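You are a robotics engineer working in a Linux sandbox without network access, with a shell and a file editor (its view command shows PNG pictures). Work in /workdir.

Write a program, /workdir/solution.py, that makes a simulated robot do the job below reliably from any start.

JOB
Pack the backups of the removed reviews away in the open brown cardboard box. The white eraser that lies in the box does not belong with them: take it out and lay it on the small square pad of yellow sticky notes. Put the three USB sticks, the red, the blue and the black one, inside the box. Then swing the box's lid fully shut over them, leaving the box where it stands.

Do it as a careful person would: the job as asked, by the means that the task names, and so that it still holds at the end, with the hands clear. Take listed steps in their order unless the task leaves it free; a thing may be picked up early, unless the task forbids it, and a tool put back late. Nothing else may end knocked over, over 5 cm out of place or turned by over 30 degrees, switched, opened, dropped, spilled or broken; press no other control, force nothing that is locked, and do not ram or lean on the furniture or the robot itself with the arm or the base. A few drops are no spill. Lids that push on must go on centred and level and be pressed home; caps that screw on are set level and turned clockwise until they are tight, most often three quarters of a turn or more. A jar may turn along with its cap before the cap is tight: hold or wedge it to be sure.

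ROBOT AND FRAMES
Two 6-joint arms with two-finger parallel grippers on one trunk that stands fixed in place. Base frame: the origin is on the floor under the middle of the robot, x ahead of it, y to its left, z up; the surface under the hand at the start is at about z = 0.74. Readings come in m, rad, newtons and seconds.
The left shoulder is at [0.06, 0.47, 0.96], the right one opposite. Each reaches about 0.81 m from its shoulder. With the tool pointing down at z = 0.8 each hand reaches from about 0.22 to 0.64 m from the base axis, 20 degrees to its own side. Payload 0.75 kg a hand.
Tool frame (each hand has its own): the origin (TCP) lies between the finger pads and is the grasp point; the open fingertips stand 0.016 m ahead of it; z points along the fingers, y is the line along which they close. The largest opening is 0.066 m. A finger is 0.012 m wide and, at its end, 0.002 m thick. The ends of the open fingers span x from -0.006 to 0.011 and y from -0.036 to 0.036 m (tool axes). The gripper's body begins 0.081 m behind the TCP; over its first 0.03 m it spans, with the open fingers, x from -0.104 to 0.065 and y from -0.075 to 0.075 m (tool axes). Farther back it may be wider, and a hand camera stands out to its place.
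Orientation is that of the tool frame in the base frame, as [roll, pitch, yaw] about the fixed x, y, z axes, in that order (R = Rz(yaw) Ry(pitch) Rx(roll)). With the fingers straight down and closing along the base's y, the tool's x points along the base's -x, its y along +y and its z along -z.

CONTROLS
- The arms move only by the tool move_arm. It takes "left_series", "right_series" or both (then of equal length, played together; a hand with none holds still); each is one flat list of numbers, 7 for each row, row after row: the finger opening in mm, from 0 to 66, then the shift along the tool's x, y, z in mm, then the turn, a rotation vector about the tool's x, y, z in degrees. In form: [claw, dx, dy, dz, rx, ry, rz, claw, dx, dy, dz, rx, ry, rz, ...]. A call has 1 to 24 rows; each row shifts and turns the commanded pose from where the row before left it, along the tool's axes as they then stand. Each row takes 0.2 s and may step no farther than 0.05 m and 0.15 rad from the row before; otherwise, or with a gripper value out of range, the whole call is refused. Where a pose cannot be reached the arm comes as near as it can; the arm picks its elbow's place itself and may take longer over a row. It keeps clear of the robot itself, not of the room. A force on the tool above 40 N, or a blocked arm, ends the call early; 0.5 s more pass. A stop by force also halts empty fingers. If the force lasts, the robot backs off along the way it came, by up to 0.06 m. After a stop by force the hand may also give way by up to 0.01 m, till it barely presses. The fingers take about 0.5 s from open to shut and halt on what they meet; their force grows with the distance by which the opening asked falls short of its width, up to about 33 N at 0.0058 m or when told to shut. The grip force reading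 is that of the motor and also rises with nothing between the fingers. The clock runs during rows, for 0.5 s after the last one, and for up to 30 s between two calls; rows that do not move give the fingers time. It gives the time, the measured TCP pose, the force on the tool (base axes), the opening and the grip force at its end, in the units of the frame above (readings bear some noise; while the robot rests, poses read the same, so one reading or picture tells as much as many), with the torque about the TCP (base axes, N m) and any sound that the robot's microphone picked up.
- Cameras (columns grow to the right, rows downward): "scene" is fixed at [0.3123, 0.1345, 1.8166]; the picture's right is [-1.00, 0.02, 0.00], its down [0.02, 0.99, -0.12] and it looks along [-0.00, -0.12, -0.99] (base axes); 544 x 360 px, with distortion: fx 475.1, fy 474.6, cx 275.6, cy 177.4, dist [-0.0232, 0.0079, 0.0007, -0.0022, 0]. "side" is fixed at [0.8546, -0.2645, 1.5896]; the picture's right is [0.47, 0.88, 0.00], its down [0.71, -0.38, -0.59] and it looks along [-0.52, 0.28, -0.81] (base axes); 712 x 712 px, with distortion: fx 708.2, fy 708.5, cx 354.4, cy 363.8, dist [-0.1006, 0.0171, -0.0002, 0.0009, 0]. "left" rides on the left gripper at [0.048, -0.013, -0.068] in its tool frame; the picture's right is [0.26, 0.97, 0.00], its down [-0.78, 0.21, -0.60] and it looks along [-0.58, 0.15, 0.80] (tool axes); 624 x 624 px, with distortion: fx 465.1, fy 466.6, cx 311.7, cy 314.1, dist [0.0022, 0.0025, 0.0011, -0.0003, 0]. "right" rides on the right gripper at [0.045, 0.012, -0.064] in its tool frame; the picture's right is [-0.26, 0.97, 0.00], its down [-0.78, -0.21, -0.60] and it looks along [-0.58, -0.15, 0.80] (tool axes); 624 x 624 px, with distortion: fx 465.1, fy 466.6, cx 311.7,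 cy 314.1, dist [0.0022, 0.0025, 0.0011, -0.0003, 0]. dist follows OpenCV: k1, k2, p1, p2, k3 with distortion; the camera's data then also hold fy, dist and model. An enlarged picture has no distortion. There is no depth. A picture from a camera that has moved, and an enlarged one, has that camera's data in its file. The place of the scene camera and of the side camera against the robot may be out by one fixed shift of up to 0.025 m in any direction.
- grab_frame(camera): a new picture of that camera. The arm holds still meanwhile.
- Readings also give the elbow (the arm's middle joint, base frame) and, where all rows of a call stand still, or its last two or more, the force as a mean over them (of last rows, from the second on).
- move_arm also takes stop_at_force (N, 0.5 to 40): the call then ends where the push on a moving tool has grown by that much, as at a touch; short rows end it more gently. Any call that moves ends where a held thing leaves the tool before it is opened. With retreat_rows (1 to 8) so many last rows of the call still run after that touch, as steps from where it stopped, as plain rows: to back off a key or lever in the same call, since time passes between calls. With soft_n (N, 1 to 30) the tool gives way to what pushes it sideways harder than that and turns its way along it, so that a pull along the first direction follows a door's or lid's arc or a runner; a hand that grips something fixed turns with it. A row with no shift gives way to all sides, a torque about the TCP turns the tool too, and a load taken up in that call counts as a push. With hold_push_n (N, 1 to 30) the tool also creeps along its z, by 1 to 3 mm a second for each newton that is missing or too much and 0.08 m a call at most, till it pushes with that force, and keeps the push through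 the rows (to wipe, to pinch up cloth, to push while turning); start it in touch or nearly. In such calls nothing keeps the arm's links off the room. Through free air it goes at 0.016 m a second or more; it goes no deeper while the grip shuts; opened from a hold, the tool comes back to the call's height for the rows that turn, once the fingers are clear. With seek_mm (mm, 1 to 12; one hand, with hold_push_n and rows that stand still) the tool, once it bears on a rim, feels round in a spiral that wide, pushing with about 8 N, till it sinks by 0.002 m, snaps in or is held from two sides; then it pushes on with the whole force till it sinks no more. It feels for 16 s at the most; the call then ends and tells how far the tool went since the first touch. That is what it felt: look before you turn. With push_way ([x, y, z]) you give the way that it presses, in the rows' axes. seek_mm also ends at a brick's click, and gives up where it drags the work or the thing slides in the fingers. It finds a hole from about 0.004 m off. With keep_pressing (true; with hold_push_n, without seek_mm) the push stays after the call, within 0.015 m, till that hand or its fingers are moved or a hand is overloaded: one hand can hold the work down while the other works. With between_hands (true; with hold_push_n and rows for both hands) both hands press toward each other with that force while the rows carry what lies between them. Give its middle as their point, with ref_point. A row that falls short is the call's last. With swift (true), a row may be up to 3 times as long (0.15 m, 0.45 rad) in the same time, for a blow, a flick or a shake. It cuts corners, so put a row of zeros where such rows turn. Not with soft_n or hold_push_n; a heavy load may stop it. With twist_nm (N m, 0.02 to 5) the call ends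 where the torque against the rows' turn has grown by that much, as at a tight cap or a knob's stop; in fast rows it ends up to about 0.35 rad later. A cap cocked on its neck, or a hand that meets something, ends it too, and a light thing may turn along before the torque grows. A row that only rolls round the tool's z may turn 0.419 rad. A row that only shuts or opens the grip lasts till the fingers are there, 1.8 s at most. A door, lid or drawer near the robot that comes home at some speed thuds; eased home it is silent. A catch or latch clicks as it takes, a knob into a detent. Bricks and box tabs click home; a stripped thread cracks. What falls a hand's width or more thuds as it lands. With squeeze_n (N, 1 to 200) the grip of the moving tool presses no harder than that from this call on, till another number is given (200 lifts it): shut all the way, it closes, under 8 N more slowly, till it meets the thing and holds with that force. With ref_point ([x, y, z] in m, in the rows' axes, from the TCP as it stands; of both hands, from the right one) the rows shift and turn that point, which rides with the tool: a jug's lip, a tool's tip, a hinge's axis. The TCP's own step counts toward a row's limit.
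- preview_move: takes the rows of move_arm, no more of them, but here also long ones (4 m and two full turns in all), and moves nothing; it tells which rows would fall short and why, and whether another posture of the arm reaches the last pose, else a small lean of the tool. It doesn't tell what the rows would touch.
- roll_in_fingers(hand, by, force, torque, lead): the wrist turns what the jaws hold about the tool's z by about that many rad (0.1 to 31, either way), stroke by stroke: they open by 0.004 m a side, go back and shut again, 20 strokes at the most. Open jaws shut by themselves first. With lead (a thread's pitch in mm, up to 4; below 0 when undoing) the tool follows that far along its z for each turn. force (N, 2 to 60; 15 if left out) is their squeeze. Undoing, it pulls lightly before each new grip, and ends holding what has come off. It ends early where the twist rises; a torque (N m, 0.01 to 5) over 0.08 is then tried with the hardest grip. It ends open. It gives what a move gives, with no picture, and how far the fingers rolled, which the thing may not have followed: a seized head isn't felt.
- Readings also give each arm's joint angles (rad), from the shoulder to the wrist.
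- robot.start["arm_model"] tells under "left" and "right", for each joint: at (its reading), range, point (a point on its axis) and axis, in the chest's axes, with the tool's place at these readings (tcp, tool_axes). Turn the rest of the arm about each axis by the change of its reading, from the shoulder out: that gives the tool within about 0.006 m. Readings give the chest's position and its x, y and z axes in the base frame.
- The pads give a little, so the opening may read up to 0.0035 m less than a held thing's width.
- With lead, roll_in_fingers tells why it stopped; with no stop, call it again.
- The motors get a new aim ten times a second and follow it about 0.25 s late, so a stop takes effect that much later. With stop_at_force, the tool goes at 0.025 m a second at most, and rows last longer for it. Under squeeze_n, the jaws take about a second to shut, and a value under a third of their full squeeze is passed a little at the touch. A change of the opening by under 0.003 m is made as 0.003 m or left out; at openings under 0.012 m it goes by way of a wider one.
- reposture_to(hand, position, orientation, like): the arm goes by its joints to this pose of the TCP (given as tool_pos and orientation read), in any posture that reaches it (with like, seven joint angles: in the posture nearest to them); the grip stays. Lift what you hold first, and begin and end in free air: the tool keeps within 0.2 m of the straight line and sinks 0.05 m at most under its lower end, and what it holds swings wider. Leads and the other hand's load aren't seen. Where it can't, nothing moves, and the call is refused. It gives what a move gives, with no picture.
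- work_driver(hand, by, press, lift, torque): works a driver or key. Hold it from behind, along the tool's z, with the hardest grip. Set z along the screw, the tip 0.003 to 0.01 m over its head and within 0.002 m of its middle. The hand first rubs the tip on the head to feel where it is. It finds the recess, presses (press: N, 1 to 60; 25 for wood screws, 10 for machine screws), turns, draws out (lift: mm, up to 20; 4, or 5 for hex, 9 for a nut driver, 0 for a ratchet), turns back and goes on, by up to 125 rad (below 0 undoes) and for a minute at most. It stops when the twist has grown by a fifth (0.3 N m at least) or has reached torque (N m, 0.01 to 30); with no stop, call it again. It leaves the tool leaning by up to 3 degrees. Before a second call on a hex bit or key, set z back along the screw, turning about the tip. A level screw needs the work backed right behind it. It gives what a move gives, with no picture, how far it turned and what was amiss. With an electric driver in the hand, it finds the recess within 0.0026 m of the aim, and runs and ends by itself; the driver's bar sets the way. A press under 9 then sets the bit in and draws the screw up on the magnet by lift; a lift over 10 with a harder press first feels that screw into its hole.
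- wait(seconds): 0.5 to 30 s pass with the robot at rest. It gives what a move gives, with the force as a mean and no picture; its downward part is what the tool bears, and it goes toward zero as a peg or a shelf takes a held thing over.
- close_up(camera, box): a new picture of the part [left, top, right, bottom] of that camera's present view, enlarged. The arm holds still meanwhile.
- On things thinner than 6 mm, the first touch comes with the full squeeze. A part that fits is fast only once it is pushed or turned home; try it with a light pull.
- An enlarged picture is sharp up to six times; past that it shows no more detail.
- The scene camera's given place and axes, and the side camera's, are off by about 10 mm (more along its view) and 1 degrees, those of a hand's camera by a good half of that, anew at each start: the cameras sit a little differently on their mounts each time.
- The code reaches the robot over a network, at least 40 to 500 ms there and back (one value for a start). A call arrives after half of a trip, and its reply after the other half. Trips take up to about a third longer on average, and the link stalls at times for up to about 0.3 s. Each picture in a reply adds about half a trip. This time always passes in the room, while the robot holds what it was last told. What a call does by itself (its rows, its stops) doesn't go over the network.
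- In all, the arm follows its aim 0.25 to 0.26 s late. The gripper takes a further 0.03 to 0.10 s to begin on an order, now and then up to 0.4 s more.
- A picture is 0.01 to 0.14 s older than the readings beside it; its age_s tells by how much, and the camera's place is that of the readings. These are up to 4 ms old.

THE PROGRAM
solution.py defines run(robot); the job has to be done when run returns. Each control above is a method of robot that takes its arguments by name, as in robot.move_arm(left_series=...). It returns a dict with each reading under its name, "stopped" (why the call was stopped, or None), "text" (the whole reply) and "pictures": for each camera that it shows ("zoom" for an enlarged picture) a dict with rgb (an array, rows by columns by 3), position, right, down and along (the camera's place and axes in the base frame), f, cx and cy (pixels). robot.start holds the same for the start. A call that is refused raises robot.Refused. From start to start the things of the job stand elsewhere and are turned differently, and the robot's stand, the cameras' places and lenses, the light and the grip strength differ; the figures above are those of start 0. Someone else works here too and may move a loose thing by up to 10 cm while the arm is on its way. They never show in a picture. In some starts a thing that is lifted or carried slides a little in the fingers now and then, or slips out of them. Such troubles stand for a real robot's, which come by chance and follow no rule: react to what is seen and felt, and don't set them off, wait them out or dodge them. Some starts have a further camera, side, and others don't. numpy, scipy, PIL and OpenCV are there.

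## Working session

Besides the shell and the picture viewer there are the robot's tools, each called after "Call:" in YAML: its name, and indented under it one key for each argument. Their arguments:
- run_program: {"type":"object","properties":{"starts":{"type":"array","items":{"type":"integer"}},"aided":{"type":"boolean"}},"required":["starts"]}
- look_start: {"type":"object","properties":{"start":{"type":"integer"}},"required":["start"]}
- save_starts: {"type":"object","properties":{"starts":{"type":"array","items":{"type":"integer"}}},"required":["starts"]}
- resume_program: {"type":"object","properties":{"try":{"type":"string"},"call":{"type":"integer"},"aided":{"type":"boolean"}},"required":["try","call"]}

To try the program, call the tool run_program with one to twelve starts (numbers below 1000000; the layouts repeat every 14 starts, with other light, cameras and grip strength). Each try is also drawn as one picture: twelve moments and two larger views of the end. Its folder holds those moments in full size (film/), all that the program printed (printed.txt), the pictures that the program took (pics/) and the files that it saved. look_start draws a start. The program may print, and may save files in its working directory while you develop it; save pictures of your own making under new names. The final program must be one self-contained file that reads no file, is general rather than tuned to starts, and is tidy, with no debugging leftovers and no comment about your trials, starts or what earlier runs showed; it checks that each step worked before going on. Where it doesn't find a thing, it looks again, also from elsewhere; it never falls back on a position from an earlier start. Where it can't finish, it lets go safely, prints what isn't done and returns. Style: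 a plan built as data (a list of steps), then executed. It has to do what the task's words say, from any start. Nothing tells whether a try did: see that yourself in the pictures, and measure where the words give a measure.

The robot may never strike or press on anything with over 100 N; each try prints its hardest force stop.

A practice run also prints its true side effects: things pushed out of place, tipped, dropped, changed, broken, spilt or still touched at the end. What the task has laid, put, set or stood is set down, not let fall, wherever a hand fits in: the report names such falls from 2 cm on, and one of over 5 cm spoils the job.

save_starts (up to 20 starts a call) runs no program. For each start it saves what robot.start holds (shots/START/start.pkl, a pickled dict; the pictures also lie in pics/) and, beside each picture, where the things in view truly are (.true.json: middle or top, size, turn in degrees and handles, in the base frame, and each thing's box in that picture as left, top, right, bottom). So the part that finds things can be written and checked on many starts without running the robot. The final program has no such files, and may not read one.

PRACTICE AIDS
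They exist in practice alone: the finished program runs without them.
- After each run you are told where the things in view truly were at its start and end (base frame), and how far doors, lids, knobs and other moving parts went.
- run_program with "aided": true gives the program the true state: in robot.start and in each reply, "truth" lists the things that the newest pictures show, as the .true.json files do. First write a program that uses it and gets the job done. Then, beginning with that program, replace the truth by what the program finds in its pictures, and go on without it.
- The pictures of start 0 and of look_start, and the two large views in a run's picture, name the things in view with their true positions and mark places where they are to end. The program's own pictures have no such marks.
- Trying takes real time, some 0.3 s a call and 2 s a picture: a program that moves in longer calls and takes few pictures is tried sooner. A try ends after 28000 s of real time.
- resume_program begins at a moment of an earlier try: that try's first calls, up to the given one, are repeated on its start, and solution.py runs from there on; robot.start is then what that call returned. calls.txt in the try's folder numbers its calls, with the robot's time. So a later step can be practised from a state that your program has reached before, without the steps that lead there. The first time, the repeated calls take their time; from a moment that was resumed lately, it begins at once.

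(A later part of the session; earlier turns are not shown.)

Call:
run_program:
  starts: [15,19,22]

```text
start 15: the program ran to its end; ended at 396 s after 243 calls; force stops 0; side effects: none; picture: runs/011_start15/film.png
truly, at the start (base frame, m): eraser middle [0.421, 0.014, 0.75], turned -175.0 degrees; sticky notes middle [0.401, 0.319, 0.745], turned 17.0 degrees; usb stick middle [0.41, 0.182, 0.744], turned -173.0 degrees; cardboard box middle [0.46, 0.007, 0.777], turned 169.0 degrees; usb stick middle [0.318, -0.097, 0.744], turned 2.0 degrees; usb stick middle [0.47, -0.145, 0.744], turned 21.0 degrees; box lid middle [0.444, -0.075, 0.888], turned to 105.0 degrees (shut 0.0, open 110.0)
truly, at the end (base frame, m): eraser middle [0.412, 0.322, 0.756], turned -171.0 degrees; sticky notes middle [0.401, 0.319, 0.745], turned 17.0 degrees; usb stick middle [0.484, -0.001, 0.748], turned -101.0 degrees; cardboard box middle [0.46, 0.007, 0.777], turned 169.0 degrees; usb stick middle [0.423, 0.014, 0.748], turned 125.0 degrees; usb stick middle [0.454, 0.016, 0.753], turned 48.0 degrees; box lid middle [0.462, 0.016, 0.815], turned to -0.0 degrees (shut 0.0, open 110.0)
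truly, parts that move: box lid turns from 0 (shut) to 110 (open) degrees: 105 at the start, -0 to 105.3 on the way, -0 at the end; mouse back button slides from 0 (shut) to 1 (open) mm: -0 at the start, -0 to -0 on the way, -0 at the end; mouse forward button slides from 0 (shut) to 1 (open) mm: -0 at the start, -0 to -0 on the way, -0 at the end; right mouse button slides from 0 (shut) to 1 (open) mm: -0 at the start, -0 to -0 on the way, -0 at the end; left mouse button slides from 0 (shut) to 1 (open) mm: -0 at the start, -0 to -0 on the way, -0 at the end; scroll wheel turns from 0 (shut) to 360 (open) degrees: 0 at the start, 0 to 0 on the way, 0 at the end; right arrow key slides from 0 (shut) to 1 (open) mm: -0 at the start, -0 to -0 on the way, -0 at the end; right shift key slides from 0 (shut) to 1 (open) mm: -0 at the start, -0 to -0 on the way, -0 at the end
hort 0.0000 trials 0
[394] fuse left box 0 0 0.0
[394] check box left False misfit 0.000
[394] fuse left pad 70 75 0.8
[394] fuse left eraser 50 50 0.1
[394] ===== take the hands clear
[394] path 2 short 0.0000 trials 0
Done: the eraser is on the pad, the sticks are in the box and the lid is shut.
.
.
.
.
.
.
.
.
.
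.
.
.
.
.
.
.
.
.
.
.
.
.
.
.
.
.
.
.
.
.
.
.
.
.
.
.
.
.
.
.
.
.
.
.
.
.
.
.
.
.
.
.
.
.
.
.
.
.
.
.
.
.
.
.
.
.
.
.
.
.
.
.
.
.
.
.
.
.
.
.
.
.
.
.
.
.
.
.
.
.
.
.
.
.
.
.
.
.
.
.
.
.
.
.
.
.
.
.
.
.
.
.
.
.
.
.
.
.
.
.
.
.
.
.
.
.
.
.
.
.
.
.
.
.
.
.
.
.
.
.
.
.
.
.
.
.
.
.
.
.
.
.
.
.
.
.
.
.
.
.
.
.
.
.
.
.
.
.
.
.
.
.
.
.
.
.
.
.
.
.
.
.
.
.
.
.
.
.
.
.
.
.
.
.
.
.
.
.
.
.
.
.
.
.
.
.
.
.
.
.
.
.
.
.
.
.
.
.
.
.
.
.
.
.
.
.
.
.
.
.
.
.
.
.
.
.
.
.
.
.
.
.
.
.
.
.
.
.
.
.
.
.
.
.
.
.
.
.
.
.
.
.
.
.
.
.
.
.
.
.
.
.
.
.
.
.
.
.
.
.
.
.
.
.
.
.
.
.
.
.
.
.
.
.
.
.
.
.
.
.
.
.
.
.
.
.
.
.
.
.
.
.
.
.
.
.
.
.
.
.
.
.
.
.
.
.
.
.
.
.
.
.
.
.
.
.
.
.
.
.
.
.
.
.
.
.
.
.
.
.
.
.
.
.
.
.
.
.
.
.
.
.
.
.
.
.
.
.
.
.
.
.
.
.
.
.
.
.
.
.
.
.
.
.
.
.
.
.
.
.
.
.
.
.
.
.
.
.
.
.
.
.
.
.
.
.
.
.
.
.
.
.
.
.
.
.
.
.
.
.
.
.
.
.
.
.
.
.
.
.
.
.
.
.
.
.
.
.
.
.
.
.
.
.
.
.
.
.
.
.
.
.
.
.
.
.
.
.
.
.
.
.
.
.
.
.
.
.
.
.
.
.
.
.
.
.
.
.
.
.
.
.
.
.
.
.
.
.
.
.
.
.
.
.
.
.
.
.
.
.
.
.
.
.
.
.
.
.
.
.
.
.
.
.
.
.
.
.
.
.
.
.
.
.
.
.
.
.
.
.
.
.
.
.
.
.
.
.
.
.
.
.
.
.
.
.
.
.
.
.
.
.
.
.
.
.
.
.
.
.
.
.
.
.
.
.
.
.
.
.
.
.
.
.
.
.
.
.
.
.
.
.
.
.
.
.
.
.
.
.
.
.
.
.
.
.
.
.
.
.
.
.
.
.
.
.
.
.
.
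.
.
.
.
.
.
.
.
.
.
.
.
.
.
.
.
.
.
.
.
.
.
.
.
.
.
.
.
.
.
.
.
.
.
.
.
.
.
.
.
.
.
.
.
.
.
.
.
.
.
.
.
.
.
.
.
.
.
.
.
.
.
.
.
.
.
.
.
.
.
.
.
.
.
.
.
.
.
.
.
.
.
.
.
.
.
.
.
.
.
.
.
.
.
.
.
.
.
.
.
.
.
.
.
.
.
.
.
.
.
.
.
.
.
.
.
.
.
.
.
.
.
.
.
.
.
.
.
.
.
.
.
.
.
.
.
.
.
.
.
.
.
.
.
.
.
.
.
.
.
.
.
.
.
.
.
.
.
.
.
.
.
.
.
.
.
.
.
.
.
.
.
.
.
.
.
.
.
.
.
.
.
.
.
.
.
.
.
.
.
.
.
.
.
.
.
.
.
.
.
.
.
.
.
.
.
.
.
.
.
.
.
.
.
.
.
.
.
.
.
.
.
.
.
.
.
.
.
.
.
.
.
.
.
.
.
.
.
.
.
.
.
.
.
.
.
.
.
.
.
.
.
.
.
.
.
.
.
.
.
.
.
.
.
.
.
.
.
.
.
.
.
.
.
.
.
.
.
.
.
.
.
.
.
.
.
.
.
.
.
.
.
.
.
.
.
.
.
.
.
.
.
.
.
.
.
.
.
.
.
.
.
.
.
.
.
.
.
.
.
.
.
.
.
.
.
.
.
.
.
.
.
.
.
.
.
.
.
.
.
.
.
.
.
.
.
.
.
.
.
.
.
.
.
.
.
.
.
.
.
.
.
.
.
.
.
.
.
.
.
.
.
.
.
.
.
.
.
.
.
.
.
.
.
.
.
.
.
.
.
.
.
.
.
.
.
.
.
.
.
.
.
.
.
.
.
.
.
.
.
.
.
.
.
.
.
.
.
.
.
.
.
.
.
.
.
.
.
.
.
.
.
.
.
.
.
.
.
.
.
.
.
.
.
.
.
.
.
.
.
.
.
.
.
.
.
.
.
.
.
.
.
.
.
.
.
.
.
.
.
.
.
.
.
.
.
.
.
.
.
.
.
.
.
.
.
.
.
.
.
.

start 19: the program ran to its end; ended at 301 s after 195 calls; force stops 0; side effects: none; picture: runs/011_start19/film.png
truly, at the start (base frame, m): eraser middle [0.478, 0.051, 0.75], turned 36.0 degrees; sticky notes middle [0.46, 0.35, 0.745], turned -43.0 degrees; usb stick middle [0.257, 0.258, 0.744], turned -107.0 degrees; cardboard box middle [0.44, 0.038, 0.777], turned 20.0 degrees; usb stick middle [0.432, -0.098, 0.744], turned -160.0 degrees; usb stick middle [0.406, -0.238, 0.744], turned -138.0 degrees; box lid middle [0.412, 0.116, 0.888], turned to 105.0 degrees (shut 0.0, open 110.0); right arrow key middle [0.674, 0.31, 0.746], slid to -0.0 (shut 0.0, open 0.001)
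truly, at the end (base frame, m): eraser middle [0.461, 0.351, 0.756], turned -28.0 degrees; sticky notes middle [0.46, 0.35, 0.745], turned -43.0 degrees; usb stick middle [0.486, 0.036, 0.748], turned -38.0 degrees; cardboard box middle [0.442, 0.036, 0.777], turned 20.0 degrees; usb stick middle [0.416, 0.035, 0.748], turned 108.0 degrees; usb stick middle [0.443, 0.041, 0.748], turned 108.0 degrees; box lid middle [0.445, 0.028, 0.815], turned to -0.0 degrees (shut 0.0, open 110.0)
truly, parts that move: box lid turns from 0 (shut) to 110 (open) degrees: 105 at the start, -0 to 105.1 on the way, -0 at the end; right arrow key slides from 0 (shut) to 1 (open) mm: -0 at the start, -0 to -0 on the way, -0 at the end; mouse back button slides from 0 (shut) to 1 (open) mm: -0 at the start, -0 to -0 on the way, -0 at the end; right mouse button slides from 0 (shut) to 1 (open) mm: -0 at the start, -0 to -0 on the way, -0 at the end; left mouse button slides from 0 (shut) to 1 (open) mm: -0 at the start, -0 to -0 on the way, -0 at the end; scroll wheel turns from 0 (shut) to 360 (open) degrees: 0 at the start, 0 to 0 on the way, 0 at the end; right shift key slides from 0 (shut) to 1 (open) mm: -0 at the start, -0 to -0 on the way, -0 at the end; down arrow key slides from 0 (shut) to 1 (open) mm: -0 at the start, -0 to -0 on the way, -0 at the end
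hort 0.0000 trials 0
[298] fuse left box 0 2 0.0
[298] check box left False misfit 0.000
[298] fuse left pad 66 66 0.1
[298] fuse left eraser 61 61 0.1
[298] ===== take the hands clear
[298] path 2 short 0.0000 trials 0
Done: the eraser is on the pad, the sticks are in the box and the lid is shut.
.
.
.
.
.
.
.
.
.
.
.
.
.
.
.
.
.
.
.
.
.
.
.
.
.
.
.
.
.
.
.
.
.
.
.
.
.
.
.
.
.
.
.
.
.
.
.
.
.
.
.
.
.
.
.
.
.
.
.
.
.
.
.
.
.
.
.
.
.
.
.
.
.
.
.
.
.
.
.
.
.
.
.
.
.
.
.
.
.
.
.
.
.
.
.
.
.
.
.
.
.
.
.
.
.
.
.
.
.
.
.
.
.
.
.
.
.
.
.
.
.
.
.
.
.
.
.
.
.
.
.
.
.
.
.
.
.
.
.
.
.
.
.
.
.
.
.
.
.
.
.
.
.
.
.
.
.
.
.
.
.
.
.
.
.
.
.
.
.
.
.
.
.
.
.
.
.
.
.
.
.
.
.
.
.
.
.
.
.
.
.
.
.
.
.
.
.
.
.
.
.
.
.
.
.
.
.
.
.
.
.
.
.
.
.
.
.
.
.
.
.
.
.
.
.
.
.
.
.
.
.
.
.
.
.
.
.
.
.
.
.
.
.
.
.
.
.
.
.
.
.
.
.
.
.
.
.
.
.
.
.
.
.
.
.
.
.
.
.
.
.
.
.
.
.
.
.
.
.
.
.
.
.
.
.
.
.
.
.
.
.
.
.
.
.
.
.
.
.
.
.
.
.
.
.
.
.
.
.
.
.
.
.
.
.
.
.
.
.
.
.
.
.
.
.
.
.
.
.
.
.
.
.
.
.
.
.
.
.
.
.
.
.
.
.
.
.
.
.
.
.
.
.
.
.
.
.
.
.
.
.
.
.
.
.
.
.
.
.
.
.
.
.
.
.
.
.
.
.
.
.
.
.
.
.
.
.
.
.
.
.
.
.
.
.
.
.
.
.
.
.
.
.
.
.
.
.
.
.
.
.
.
.
.
.
.
.
.
.
.
.
.
.
.
.
.
.
.
.
.
.
.
.
.
.
.
.
.
.
.
.
.
.
.
.
.
.
.
.
.
.
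.
.
.
.
.
.
.
.
.
.
.
.
.
.
.
.
.
.
.
.
.
.
.
.
.
.
.
.
.
.
.
.
.
.
.
.
.
.
.
.
.
.
.
.
.
.
.
.
.
.
.
.
.
.
.
.
.
.
.
.
.
.
.
.
.
.
.
.
.
.
.
.
.
.
.
.
.
.
.
.
.
.
.
.
.
.
.
.
.
.
.
.
.
.
.
.
.
.
.
.
.
.
.
.
.
.
.
.
.
.
.
.
.
.
.
.
.
.
.
.
.
.
.
.
.
.
.
.
.
.
.
.
.
.
.
.
.
.
.
.
.
.
.
.
.
.
.
.
.
.
.
.
.
.
.
.
.
.
.
.
.
.
.
.
.
.
.
.
.
.
.
.
.
.
.
.
.
.
.
.
.
.
.
.
.
.
.
.
.
.
.
.
.
.
.
.
.
.
.
.
.
.
.
.
.
.
.
.
.
.
.
.
.
.
.
.
.
.
.
.
.
.
.
.
.
.
.
.
.
.
.
.
.
.
.
.
.
.
.
.
.
.
.
.
.
.
.
.
.
.
.
.
.
.
.
.
.
.
.
.
.
.
.
.
.
.
.
.
.
.
.
.
.
.
.
.
.
.
.
.
.
.
.
.
.
.
.
.
.
.
.
.
.
.
.
.
.
.
.
.
.
.
.
.
.
.
.
.
.
.
.
.
.
.
.
.
.
.
.
.
.
.
.
.
.
.
.
.
.
.
.
.
.
.
.
.
.
.
.
.
.
.
.
.
.
.
.
.
.
.
.
.
.
.
.
.
.
.
.
.
.
.
.
.
.
.
.
.
.
.
.
.
.
.
.
.
.
.
.
.
.
.
.
.
.
.
.
.
.
.
.
.
.
.
.
.
.
.
.
.
.
.
.
.
.
.
.
.
.
.
.
.
.
.
.
.
.
.
.
.
.
.
.
.
.
.
.
.
.
.
.
.
.
.
.
.
.
.
.
.
.
.
.
.
.
.
.
.
.
.
.
.
.
.
.
.
.
.
.
.
.
.
.
.
.
.
.
.
.
.
.
.
.
.
.
.
.
.
.
.
.
.
.
.
.
.
.
.
.
.
.
.
.
.
.
.
.
.
.
.
.
.
.
.
.
.
.
.
.
.
.
.
.
.
.
.
.
.
.
.
.
.
.
.
.
.
.
.
.
.
.
.
.
.
.
.
.
.
.
.
.
.
.
.
.
.
.
.
.
.
.
.
.
.
.
.
.
.
.
.
.
.
.
.
.
.
.
.
.
.
.
.
.
.
.
.
.
.
.
.
.
.
.
.
.
.
.
.
.
.
.
.
.
.
.
.
.
.
.
.
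.
.
.
.
.
.
.
.
.
.
.
.
.
.
.
.
.
.
.
.
.
.
.
.
.
.
.
.
.
.
.
.
.
.
.
.
.
.
.
.
.
.
.
.
.
.
.
.
.

start 22: the program ran to its end; ended at 534 s after 323 calls; force stops 2, the hardest at 40 N; side effects: none; picture: runs/011_start22/film.png
truly, at the start (base frame, m): eraser middle [0.447, 0.052, 0.75], turned -73.0 degrees; sticky notes middle [0.547, 0.26, 0.745], turned -64.0 degrees; usb stick middle [0.478, 0.363, 0.744], turned 165.0 degrees; cardboard box middle [0.446, 0.092, 0.777], turned -89.0 degrees; usb stick middle [0.39, -0.166, 0.744], turned -3.0 degrees; usb stick middle [0.471, -0.053, 0.744], turned -58.0 degrees; box lid middle [0.529, 0.093, 0.888], turned to 105.0 degrees (shut 0.0, open 110.0); note sheet middle [0.702, 0.469, 0.749], its own corners [[0.685, 0.361, 0.743], [0.803, 0.426, 0.752], [0.719, 0.577, 0.752], [0.602, 0.511, 0.741]], 100% lying open; booklet middle [0.693, 0.482, 0.747], its own corners [[0.689, 0.356, 0.743], [0.696, 0.36, 0.745], [0.584, 0.538, 0.74], [0.578, 0.534, 0.74]], 52% lying open; down arrow key middle [0.722, 0.381, 0.746], slid to -0.0 (shut 0.0, open 0.001); right arrow key middle [0.724, 0.36, 0.746], slid to -0.0 (shut 0.0, open 0.001); up arrow key middle [0.741, 0.383, 0.747], slid to -0.0 (shut 0.0, open 0.001); right shift key middle [0.743, 0.361, 0.747], slid to -0.0 (shut 0.0, open 0.001); mouse back button middle [0.766, 0.279, 0.767], slid to -0.0 (shut 0.0, open 0.001); quote key middle [0.759, 0.394, 0.748], slid to -0.0 (shut 0.0, open 0.001); enter key middle [0.762, 0.368, 0.748], slid to -0.0 (shut 0.0, open 0.001)
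truly, at the end (base frame, m): eraser middle [0.547, 0.26, 0.756], turned -75.0 degrees; sticky notes middle [0.547, 0.26, 0.745], turned -64.0 degrees; usb stick middle [0.457, 0.121, 0.748], turned 2.0 degrees; cardboard box middle [0.446, 0.093, 0.777], turned -89.0 degrees; usb stick middle [0.441, 0.081, 0.748], turned -176.0 degrees; usb stick middle [0.482, -0.051, 0.744], turned -62.0 degrees; box lid middle [0.53, 0.094, 0.888], turned to 105.5 degrees (shut 0.0, open 110.0)
truly, parts that move: box lid turns from 0 (shut) to 110 (open) degrees: 105 at the start, 105 to 105.5 on the way, 105.5 at the end; down arrow key slides from 0 (shut) to 1 (open) mm: -0 at the start, -0 to -0 on the way, -0 at the end; right arrow key slides from 0 (shut) to 1 (open) mm: -0 at the start, -0 to -0 on the way, -0 at the end; up arrow key slides from 0 (shut) to 1 (open) mm: -0 at the start, -0 to -0 on the way, -0 at the end; right shift key slides from 0 (shut) to 1 (open) mm: -0 at the start, -0 to -0 on the way, -0 at the end; mouse back button slides from 0 (shut) to 1 (open) mm: -0 at the start, -0 to -0 on the way, -0 at the end; quote key slides from 0 (shut) to 1 (open) mm: -0 at the start, -0 to -0 on the way, -0 at the end; enter key slides from 0 (shut) to 1 (open) mm: -0 at the start, -0 to -0 on the way, -0 at the end
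0 N']
[530] TEXT ['stops so far: 2, the hardest at 40 N']
[530] path 2 short 0.0000 trials 0
[534] TEXT ['stops so far: 2, the hardest at 40 N']
Not done: put the black stick in the box; see that the three sticks are in the box; shut the lid; see that the eraser is on the pad; take the hands clear
.
.
.
.
.
.
.
.
.
.
.
.
.
.
.
.
.
.
.
.
.
.
.
.
.
.
.
.
.
.
.
.
.
.
.
.
.
.
.
.
.
.
.
.
.
.
.
.
.
.
.
.
.
.
.
.
.
.
.
.
.
.
.
.
.
.
.
.
.
.
.
.
.
.
.
.
.
.
.
.
.
.
.
.
.
.
.
.
.
.
.
.
.
.
.
.
.
.
.
.
.
.
.
.
.
.
.
.
.
.
.
.
.
.
.
.
.
.
.
.
.
.
.
.
.
.
.
.
.
.
.
.
.
.
.
.
.
.
.
.
.
.
.
.
.
.
.
.
.
.
.
.
.
.
.
.
.
.
.
.
.
.
.
.
.
.
.
.
.
.
.
.
.
.
.
.
.
.
.
.
.
.
.
.
.
.
.
.
.
.
.
.
.
.
.
.
.
.
.
.
.
.
.
.
.
.
.
.
.
.
.
.
.
.
.
.
.
.
.
.
.
.
.
.
.
.
.
.
.
.
.
.
.
.
.
.
.
.
.
.
.
.
.
.
.
.
.
.
.
.
.
.
.
.
.
.
.
.
.
.
.
.
.
.
.
.
.
.
.
.
.
.
.
.
.
.
.
.
.
.
.
.
.
.
.
.
.
.
.
.
.
.
.
.
.
.
.
.
.
.
.
.
.
.
.
.
.
.
.
.
.
.
.
.
.
.
.
.
.
.
.
.
.
.
.
.
.
.
.
.
.
.
.
.
.
.
.
.
.
.
.
.
.
.
.
.
.
.
.
.
.
.
.
.
.
.
.
.
.
.
.
.
.
.
.
.
.
.
.
.
.
.
.
.
.
.
.
.
.
.
.
.
.
.
.
.
.
.
.
.
.
.
.
.
.
.
.
.
.
.
.
.
.
.
.
.
.
.
.
.
.
.
.
.
.
.
.
.
.
.
.
.
.
.
.
.
.
.
.
.
.
.
.
.
.
.
.
.
.
.
.
.
.
.
.
.
.
.
.
.
.
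.
.
.
.
.
.
.
.
.
.
.
.
.
.
.
.
.
.
.
.
.
.
.
.
.
.
.
.
.
.
.
.
.
.
.
.
.
.
.
.
.
.
.
.
.
.
.
.
.
.
.
.
.
.
.
.
.
.
.
.
.
.
.
.
.
.
.
.
.
.
.
.
.
.
.
.
.
.
.
.
.
.
.
.
.
.
.
.
.
.
.
.
.
.
.
.
.
.
.
.
.
.
.
.
.
.
.
.
.
.
.
.
.
.
.
.
.
.
.
.
.
.
.
.
.
.
.
.
.
.
.
.
.
.
.
.
.
.
.
.
.
.
.
.
.
.
.
.
.
.
.
.
.
.
.
.
.
.
.
.
.
.
.
.
.
.
.
.
.
.
.
.
.
.
.
.
.
.
.
.
.
.
.
.
.
.
.
.
.
.
.
.
.
.
.
.
.
.
.
.
.
.
.
.
.
.
.
.
.
.
.
.
.
.
.
.
.
.
.
.
.
.
.
.
.
.
.
.
.
.
.
.
.
.
.
.
.
.
.
.
.
.
.
.
.
.
.
.
.
.
.
.
.
.
.
.
.
.
.
.
.
.
.
.
.
.
.
.
.
.
.
.
.
.
.
.
.
.
.
.
.
.
.
.
.
.
.
.
.
.
.
.
.
.
.
.
.
.
.
.
.
.
.
.
.
.
.
.
.
.
.
.
.
.
.
.
.
.
.
.
.
.
.
.
.
.
.
.
.
.
.
.
.
.
.
.
.
.
.
.
.
.
.
.
.
.
.
.
.
.
.
.
.
.
.
.
.
.
.
.
.
.
.
.
.
.
.
.
.
.
.
.
.
.
.
.
.
.
.
.
.
.
.
.
.
.
.
.
.
.
.
.
.
.
.
.
.
.
.
.
.
.
.
.
.
.
.
.
.
.
.
.
.
.
.
.
.
.
.
.
.
.
.
.
.
.
.
.
.
.
.
.
.
.
.
.
.
.
.
.
.
.
.
.
.
.
.
.
.
.
.
.
.
.
.
.
.
.
.
.
.
.
.
.
.
.
.
.
.
.
.
.
.
.
.
.
.
.
.
.
.
.
.
.
.
.
.
.
.
.
.
.
.
.
.
.
.
.
.
.
.
.
.
.
.
.
.
.
.
.
.
.
.
.
.
.
.
.
.
.
.
.
.
.
.
.
.
.
.
.
.
.
.
.
.
.
.
.
.
.
.
.
.
.
.
.
.
.
.
.
.
.
.
.
.
.
.
.
.
.
.
.
.
.
.
.
.
.
.
.
.
.
.
.
.
.
.
.
.
.
.
.
.
.
.
.
.
.
.
.
.
.
.
.
.
.
.
.
.
.
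.
.
.
.
.
.
.
.
.
.
.
.
.
.
.
.
.
.
.
.
.
.
.
.
.
.
.
.
.
.
.
.
.
.
.
.
.
.
.
.
.
.
.
.
.
.
.
.
.
```

```bash
cd /workdir && cat src/dev.py && cat build.py && wc -l src/*.py
```

```text
import pickle, time, copy
np.set_printoptions(precision=4, suppress=True, linewidth=200)
VERBOSE = [True]
CLOCK = [0.0]
def LOG(*a):
    if VERBOSE[0]: print('[%.0f]' % CLOCK[0], *a)
TRUTH = {}
def HOOK(arm, reply):
    CLOCK[0] = reply['clock']
    MOVES.append((arm.hand, arm.chain.solve(arm.aim), arm.q, arm.goal, arm.sense, arm.trim.copy(), arm.force, reply['clock'], arm.width))
    if reply['stopped']: LOG('STOPPED', reply['stopped'])
    extra = [l for l in reply['text'].splitlines() if not l.startswith(('left', 'right', 'chest', 'clock', 'truth', 'stopped'))]
    if extra: LOG('TEXT', extra)

VIEWS = []
def SHOW(job, view):
    VIEWS.append((view.camera, view.read, {h: (a.read, a.width) for h, a in job.arms.items()}, job.world.copy(), dict(job.load), CLOCK[0]))
def REPORT(job):
    W = job.world
    for n in W.slots:
        if n in ('scene', 'side'): continue
        LOG('   ', n, W[n][:6] if n in HANDS else np.r_[W[n][:2], np.degrees(W[n][2]), W[n][3]], 'sd', np.sqrt(np.diag(W.cov)[W.slots[n]])[:6])
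MOVES = []
def lid_truth(job):
    r = job.robot.grab_frame(camera='scene'); SHOW(job, View('scene', r['pictures']['scene']))
    t = r.get('truth', [])
    t = t.get('things', t) if isinstance(t, dict) else t
    return [(x.get('now'), x['centre'], x.get('yaw'), x.get('tilt')) for x in t if x['name'] in ('box lid', 'cardboard box')]
def SAVE():
    pickle.dump(MOVES, open('moves.pkl', 'wb'))
    pickle.dump([(c, r, a, w.__dict__ | {'chain': {h: c.__dict__ for h, c in w.chain.items()}}, l, t) for c, r, a, w, l, t in VIEWS], open('views.pkl', 'wb'))
if 'run' in globals():
    _run = run
    def run(robot):
        try: _run(robot)
        finally:
            SAVE(); print('.\n' * 1100)
import sys,glob,re
# usage: build.py dev|final [tail files...]   (dev keeps the lines that end in #DEV)
mode=sys.argv[1];tail=sys.argv[2:]
files=sorted(glob.glob('src/[1-5]0_*.py'))+(tail or sorted(glob.glob('src/[6-9]0_*.py')))
s=''.join(open(f).read() for f in files)
if mode=='final':s=''.join(l for l in s.splitlines(True) if not l.rstrip().endswith('#DEV'))
else:s+='\n'+open('src/dev.py').read()
open('solution.py' if mode!='lib' else 'lib.py','w').write(s)
  169 src/10_core.py
  210 src/20_vision.py
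  276 src/30_world.py
  413 src/40_plan.py
  127 src/50_arm.py
  379 src/60_job.py
   61 src/base0.py
   37 src/dev.py
   10 src/x1.py
 1682 total
```

```bash
cd /workdir && grep -v '^\.$' runs/011_start22/printed.txt | cut -c1-260 | tail -n 120
```

```text
[412] down [2.9 1.4 8.4] [11.1  6.4 17.7]
put the black stick in the box: the fingers were stopped above the black stick
[413] TEXT ['stops so far: 2, the hardest at 40 N']
[414] TEXT ['stops so far: 2, the hardest at 40 N']
[416] TEXT ['stops so far: 2, the hardest at 40 N']
[416] route right 2.2 11.5 [0.0357 0.0187 0.0609 1.    ] [0.0085 0.0191 0.0625 0.0073]
[416] route left 30.1 6.3 [0.0069 0.0066 0.0284 0.0959] [0.012  0.0177 0.06   0.0034]
[416] relay right 2.1 2.7 5.5 [ 0.355  -0.0644 -1.0762  0.    ]
[416] put black stick right desk [ 0.1037  0.0042 -0.     -0.0072  0.2222  0.0197  0.03   -0.0013 -0.0006] [0.0363 0.0193 0.0596 0.1207]
[416] path 2 short 0.0000 trials 0
[429] TEXT ['stops so far: 2, the hardest at 40 N']
[429] fuse right box 0 0 0.0
[429] check box right False misfit 0.000
[429] fuse right black stick 34 54 1.5
[429] strayed 0.0005523788500592659
[430] TEXT ['stops so far: 2, the hardest at 40 N']
[432] TEXT ['stops so far: 2, the hardest at 40 N']
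[432] TEXT ['stops so far: 2, the hardest at 40 N']
[432] settle 2 [-1.2 -0.9 -1.7] [ -1. -12.  46.  -2. -35. -13.]
[434] TEXT ['stops so far: 2, the hardest at 40 N']
[436] TEXT ['stops so far: 2, the hardest at 40 N']
[437] TEXT ['stops so far: 2, the hardest at 40 N']
[438] TEXT ['stops so far: 2, the hardest at 40 N']
[438] TEXT ['stops so far: 2, the hardest at 40 N']
[438] settle 3 [ 0.8  0.  -0. ] [ -2.  15.  15.  -3. -29.  -8.]
[438] fuse right black stick 36 54 0.3
[438] strayed 0.0005007284122654027
[440] TEXT ['stops so far: 2, the hardest at 40 N']
[441] TEXT ['stops so far: 2, the hardest at 40 N']
[442] TEXT ['stops so far: 2, the hardest at 40 N']
[443] TEXT ['stops so far: 2, the hardest at 40 N']
[444] TEXT ['stops so far: 2, the hardest at 40 N']
[445] TEXT ['stops so far: 2, the hardest at 40 N']
[445] settle 4 [-1.   0.1 -3.3] [ -2.   1.  29.  -2. -30. -11.]
[447] TEXT ['stops so far: 2, the hardest at 40 N']
[447] touch [-0.4  0.8  8.8] [-18.3 -15.6   8.8]
[448] TEXT ['stops so far: 2, the hardest at 40 N']
[448] down [0.1 1.4 8.8] [-27.2 -22.8  11.5]
put the black stick in the box: the fingers were stopped above the black stick
[449] TEXT ['stops so far: 2, the hardest at 40 N']
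[450] TEXT ['stops so far: 2, the hardest at 40 N']
[452] TEXT ['stops so far: 2, the hardest at 40 N']
[452] route right 2.5 11.1 [0.0349 0.0178 0.0624 1.    ] [0.0092 0.0181 0.0655 0.008 ]
[452] route left 29.8 6.6 [0.007  0.0064 0.028  0.0957] [0.0139 0.0183 0.0653 0.0024]
[452] relay right 2.2 2.7 5.5 [ 0.355  -0.0645 -1.0757  0.    ]
[452] put black stick right desk [ 0.7757  0.0044  0.     -0.0072  0.2178  0.0206  0.03   -0.0013 -0.0005] [0.0359 0.019  0.06   0.1208]
[452] path 2 short 0.0000 trials 0
[464] TEXT ['stops so far: 2, the hardest at 40 N']
[464] fuse right box 0 0 0.0
[464] check box right False misfit 0.000
[464] fuse right black stick 33 54 0.3
[464] strayed 0.00035924560774716353
[466] TEXT ['stops so far: 2, the hardest at 40 N']
[466] settle 0 [-0.1 -0.4  1.1] [ -2.   1.  29.  -2. -30. -11.]
[467] TEXT ['stops so far: 2, the hardest at 40 N']
[469] TEXT ['stops so far: 2, the hardest at 40 N']
[470] TEXT ['stops so far: 2, the hardest at 40 N']
[471] TEXT ['stops so far: 2, the hardest at 40 N']
[472] TEXT ['stops so far: 2, the hardest at 40 N']
[473] TEXT ['stops so far: 2, the hardest at 40 N']
[474] TEXT ['stops so far: 2, the hardest at 40 N']
[474] settle 4 [-0.3  0.4 -2.8] [ -2.  13.  39.  -4. -40. -10.]
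[474] fuse right black stick 36 54 0.1
[474] strayed 0.0003147943002409586
[475] TEXT ['stops so far: 2, the hardest at 40 N']
[476] TEXT ['stops so far: 2, the hardest at 40 N']
[477] TEXT ['stops so far: 2, the hardest at 40 N']
[478] TEXT ['stops so far: 2, the hardest at 40 N']
[479] TEXT ['stops so far: 2, the hardest at 40 N']
[480] TEXT ['stops so far: 2, the hardest at 40 N']
[480] settle 4 [-1.8 -0.4 -3.5] [ -2.   9.  23.  -3. -28. -14.]
[482] TEXT ['stops so far: 2, the hardest at 40 N']
[482] touch [-0.2  0.2  8.6] [-19.6 -15.3  11.5]
[484] TEXT ['stops so far: 2, the hardest at 40 N']
[484] down [0.6 0.6 8.6] [-1.7 -4.1 16.8]
put the black stick in the box: the fingers were stopped above the black stick
[485] TEXT ['stops so far: 2, the hardest at 40 N']
[486] TEXT ['stops so far: 2, the hardest at 40 N']
[488] TEXT ['stops so far: 2, the hardest at 40 N']
[488] route right 2.3 11.3 [0.0354 0.0183 0.061  1.    ] [0.009  0.019  0.063  0.0075]
[488] route left 30.5 6.6 [0.0069 0.0062 0.0279 0.0956] [0.0135 0.0185 0.0654 0.0024]
[488] relay right 2.4 2.7 5.4 [ 0.355  -0.065   2.0113  0.    ]
[488] put black stick right desk [-0.734  -0.0031  0.0001  0.0509 -0.1953 -0.0507  0.03   -0.0031 -0.0018] [0.0287 0.0172 0.0561 0.1135]
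[488] path 4 short 0.0000 trials 91
[502] TEXT ['stops so far: 2, the hardest at 40 N']
[507] TEXT ['stops so far: 2, the hardest at 40 N']
[509] TEXT ['stops so far: 2, the hardest at 40 N']
[509] fuse right box 71 67 17.3
[509] check box right True misfit 0.001
[509] fuse right black stick 35 54 3.6
[509] strayed 0.00504714683094072
[510] TEXT ['stops so far: 2, the hardest at 40 N']
[510] settle 0 [0.9 0.8 1.5] [ -2.   9.  23.  -3. -28. -14.]
[512] TEXT ['stops so far: 2, the hardest at 40 N']
[513] TEXT ['stops so far: 2, the hardest at 40 N']
[514] TEXT ['stops so far: 2, the hardest at 40 N']
[514] settle 1 [ 0.3  0.1 -0.1] [ -2.  18.  22.  -3. -27. -10.]
[514] fuse right black stick 34 59 1.0
[514] strayed 0.0023154028327432414
[515] TEXT ['stops so far: 2, the hardest at 40 N']
[516] TEXT ['stops so far: 2, the hardest at 40 N']
[517] TEXT ['stops so far: 2, the hardest at 40 N']
[518] TEXT ['stops so far: 2, the hardest at 40 N']
[519] TEXT ['stops so far: 2, the hardest at 40 N']
[520] TEXT ['stops so far: 2, the hardest at 40 N']
[520] settle 4 [-0.  -2.1 -3.2] [ -3.   3.  23.  -1. -27.  -9.]
[522] TEXT ['stops so far: 2, the hardest at 40 N']
[522] touch [ 2.7 -0.2  9.2] [-25.1 -23.9   8.4]
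[523] TEXT ['stops so far: 2, the hardest at 40 N']
[523] down [2.9 0.1 9.2] [ 9.5  3.6 13.2]
put the black stick in the box: the fingers were stopped above the black stick
[524] TEXT ['stops so far: 2, the hardest at 40 N']
[525] TEXT ['stops so far: 2, the hardest at 40 N']
[528] TEXT ['stops so far: 2, the hardest at 40 N']
[529] TEXT ['stops so far: 2, the hardest at 40 N']
[530] TEXT ['stops so far: 2, the hardest at 40 N']
[530] path 2 short 0.0000 trials 0
[534] TEXT ['stops so far: 2, the hardest at 40 N']
Not done: put the black stick in the box; see that the three sticks are in the box; shut the lid; see that the eraser is on the pad; take the hands clear
```

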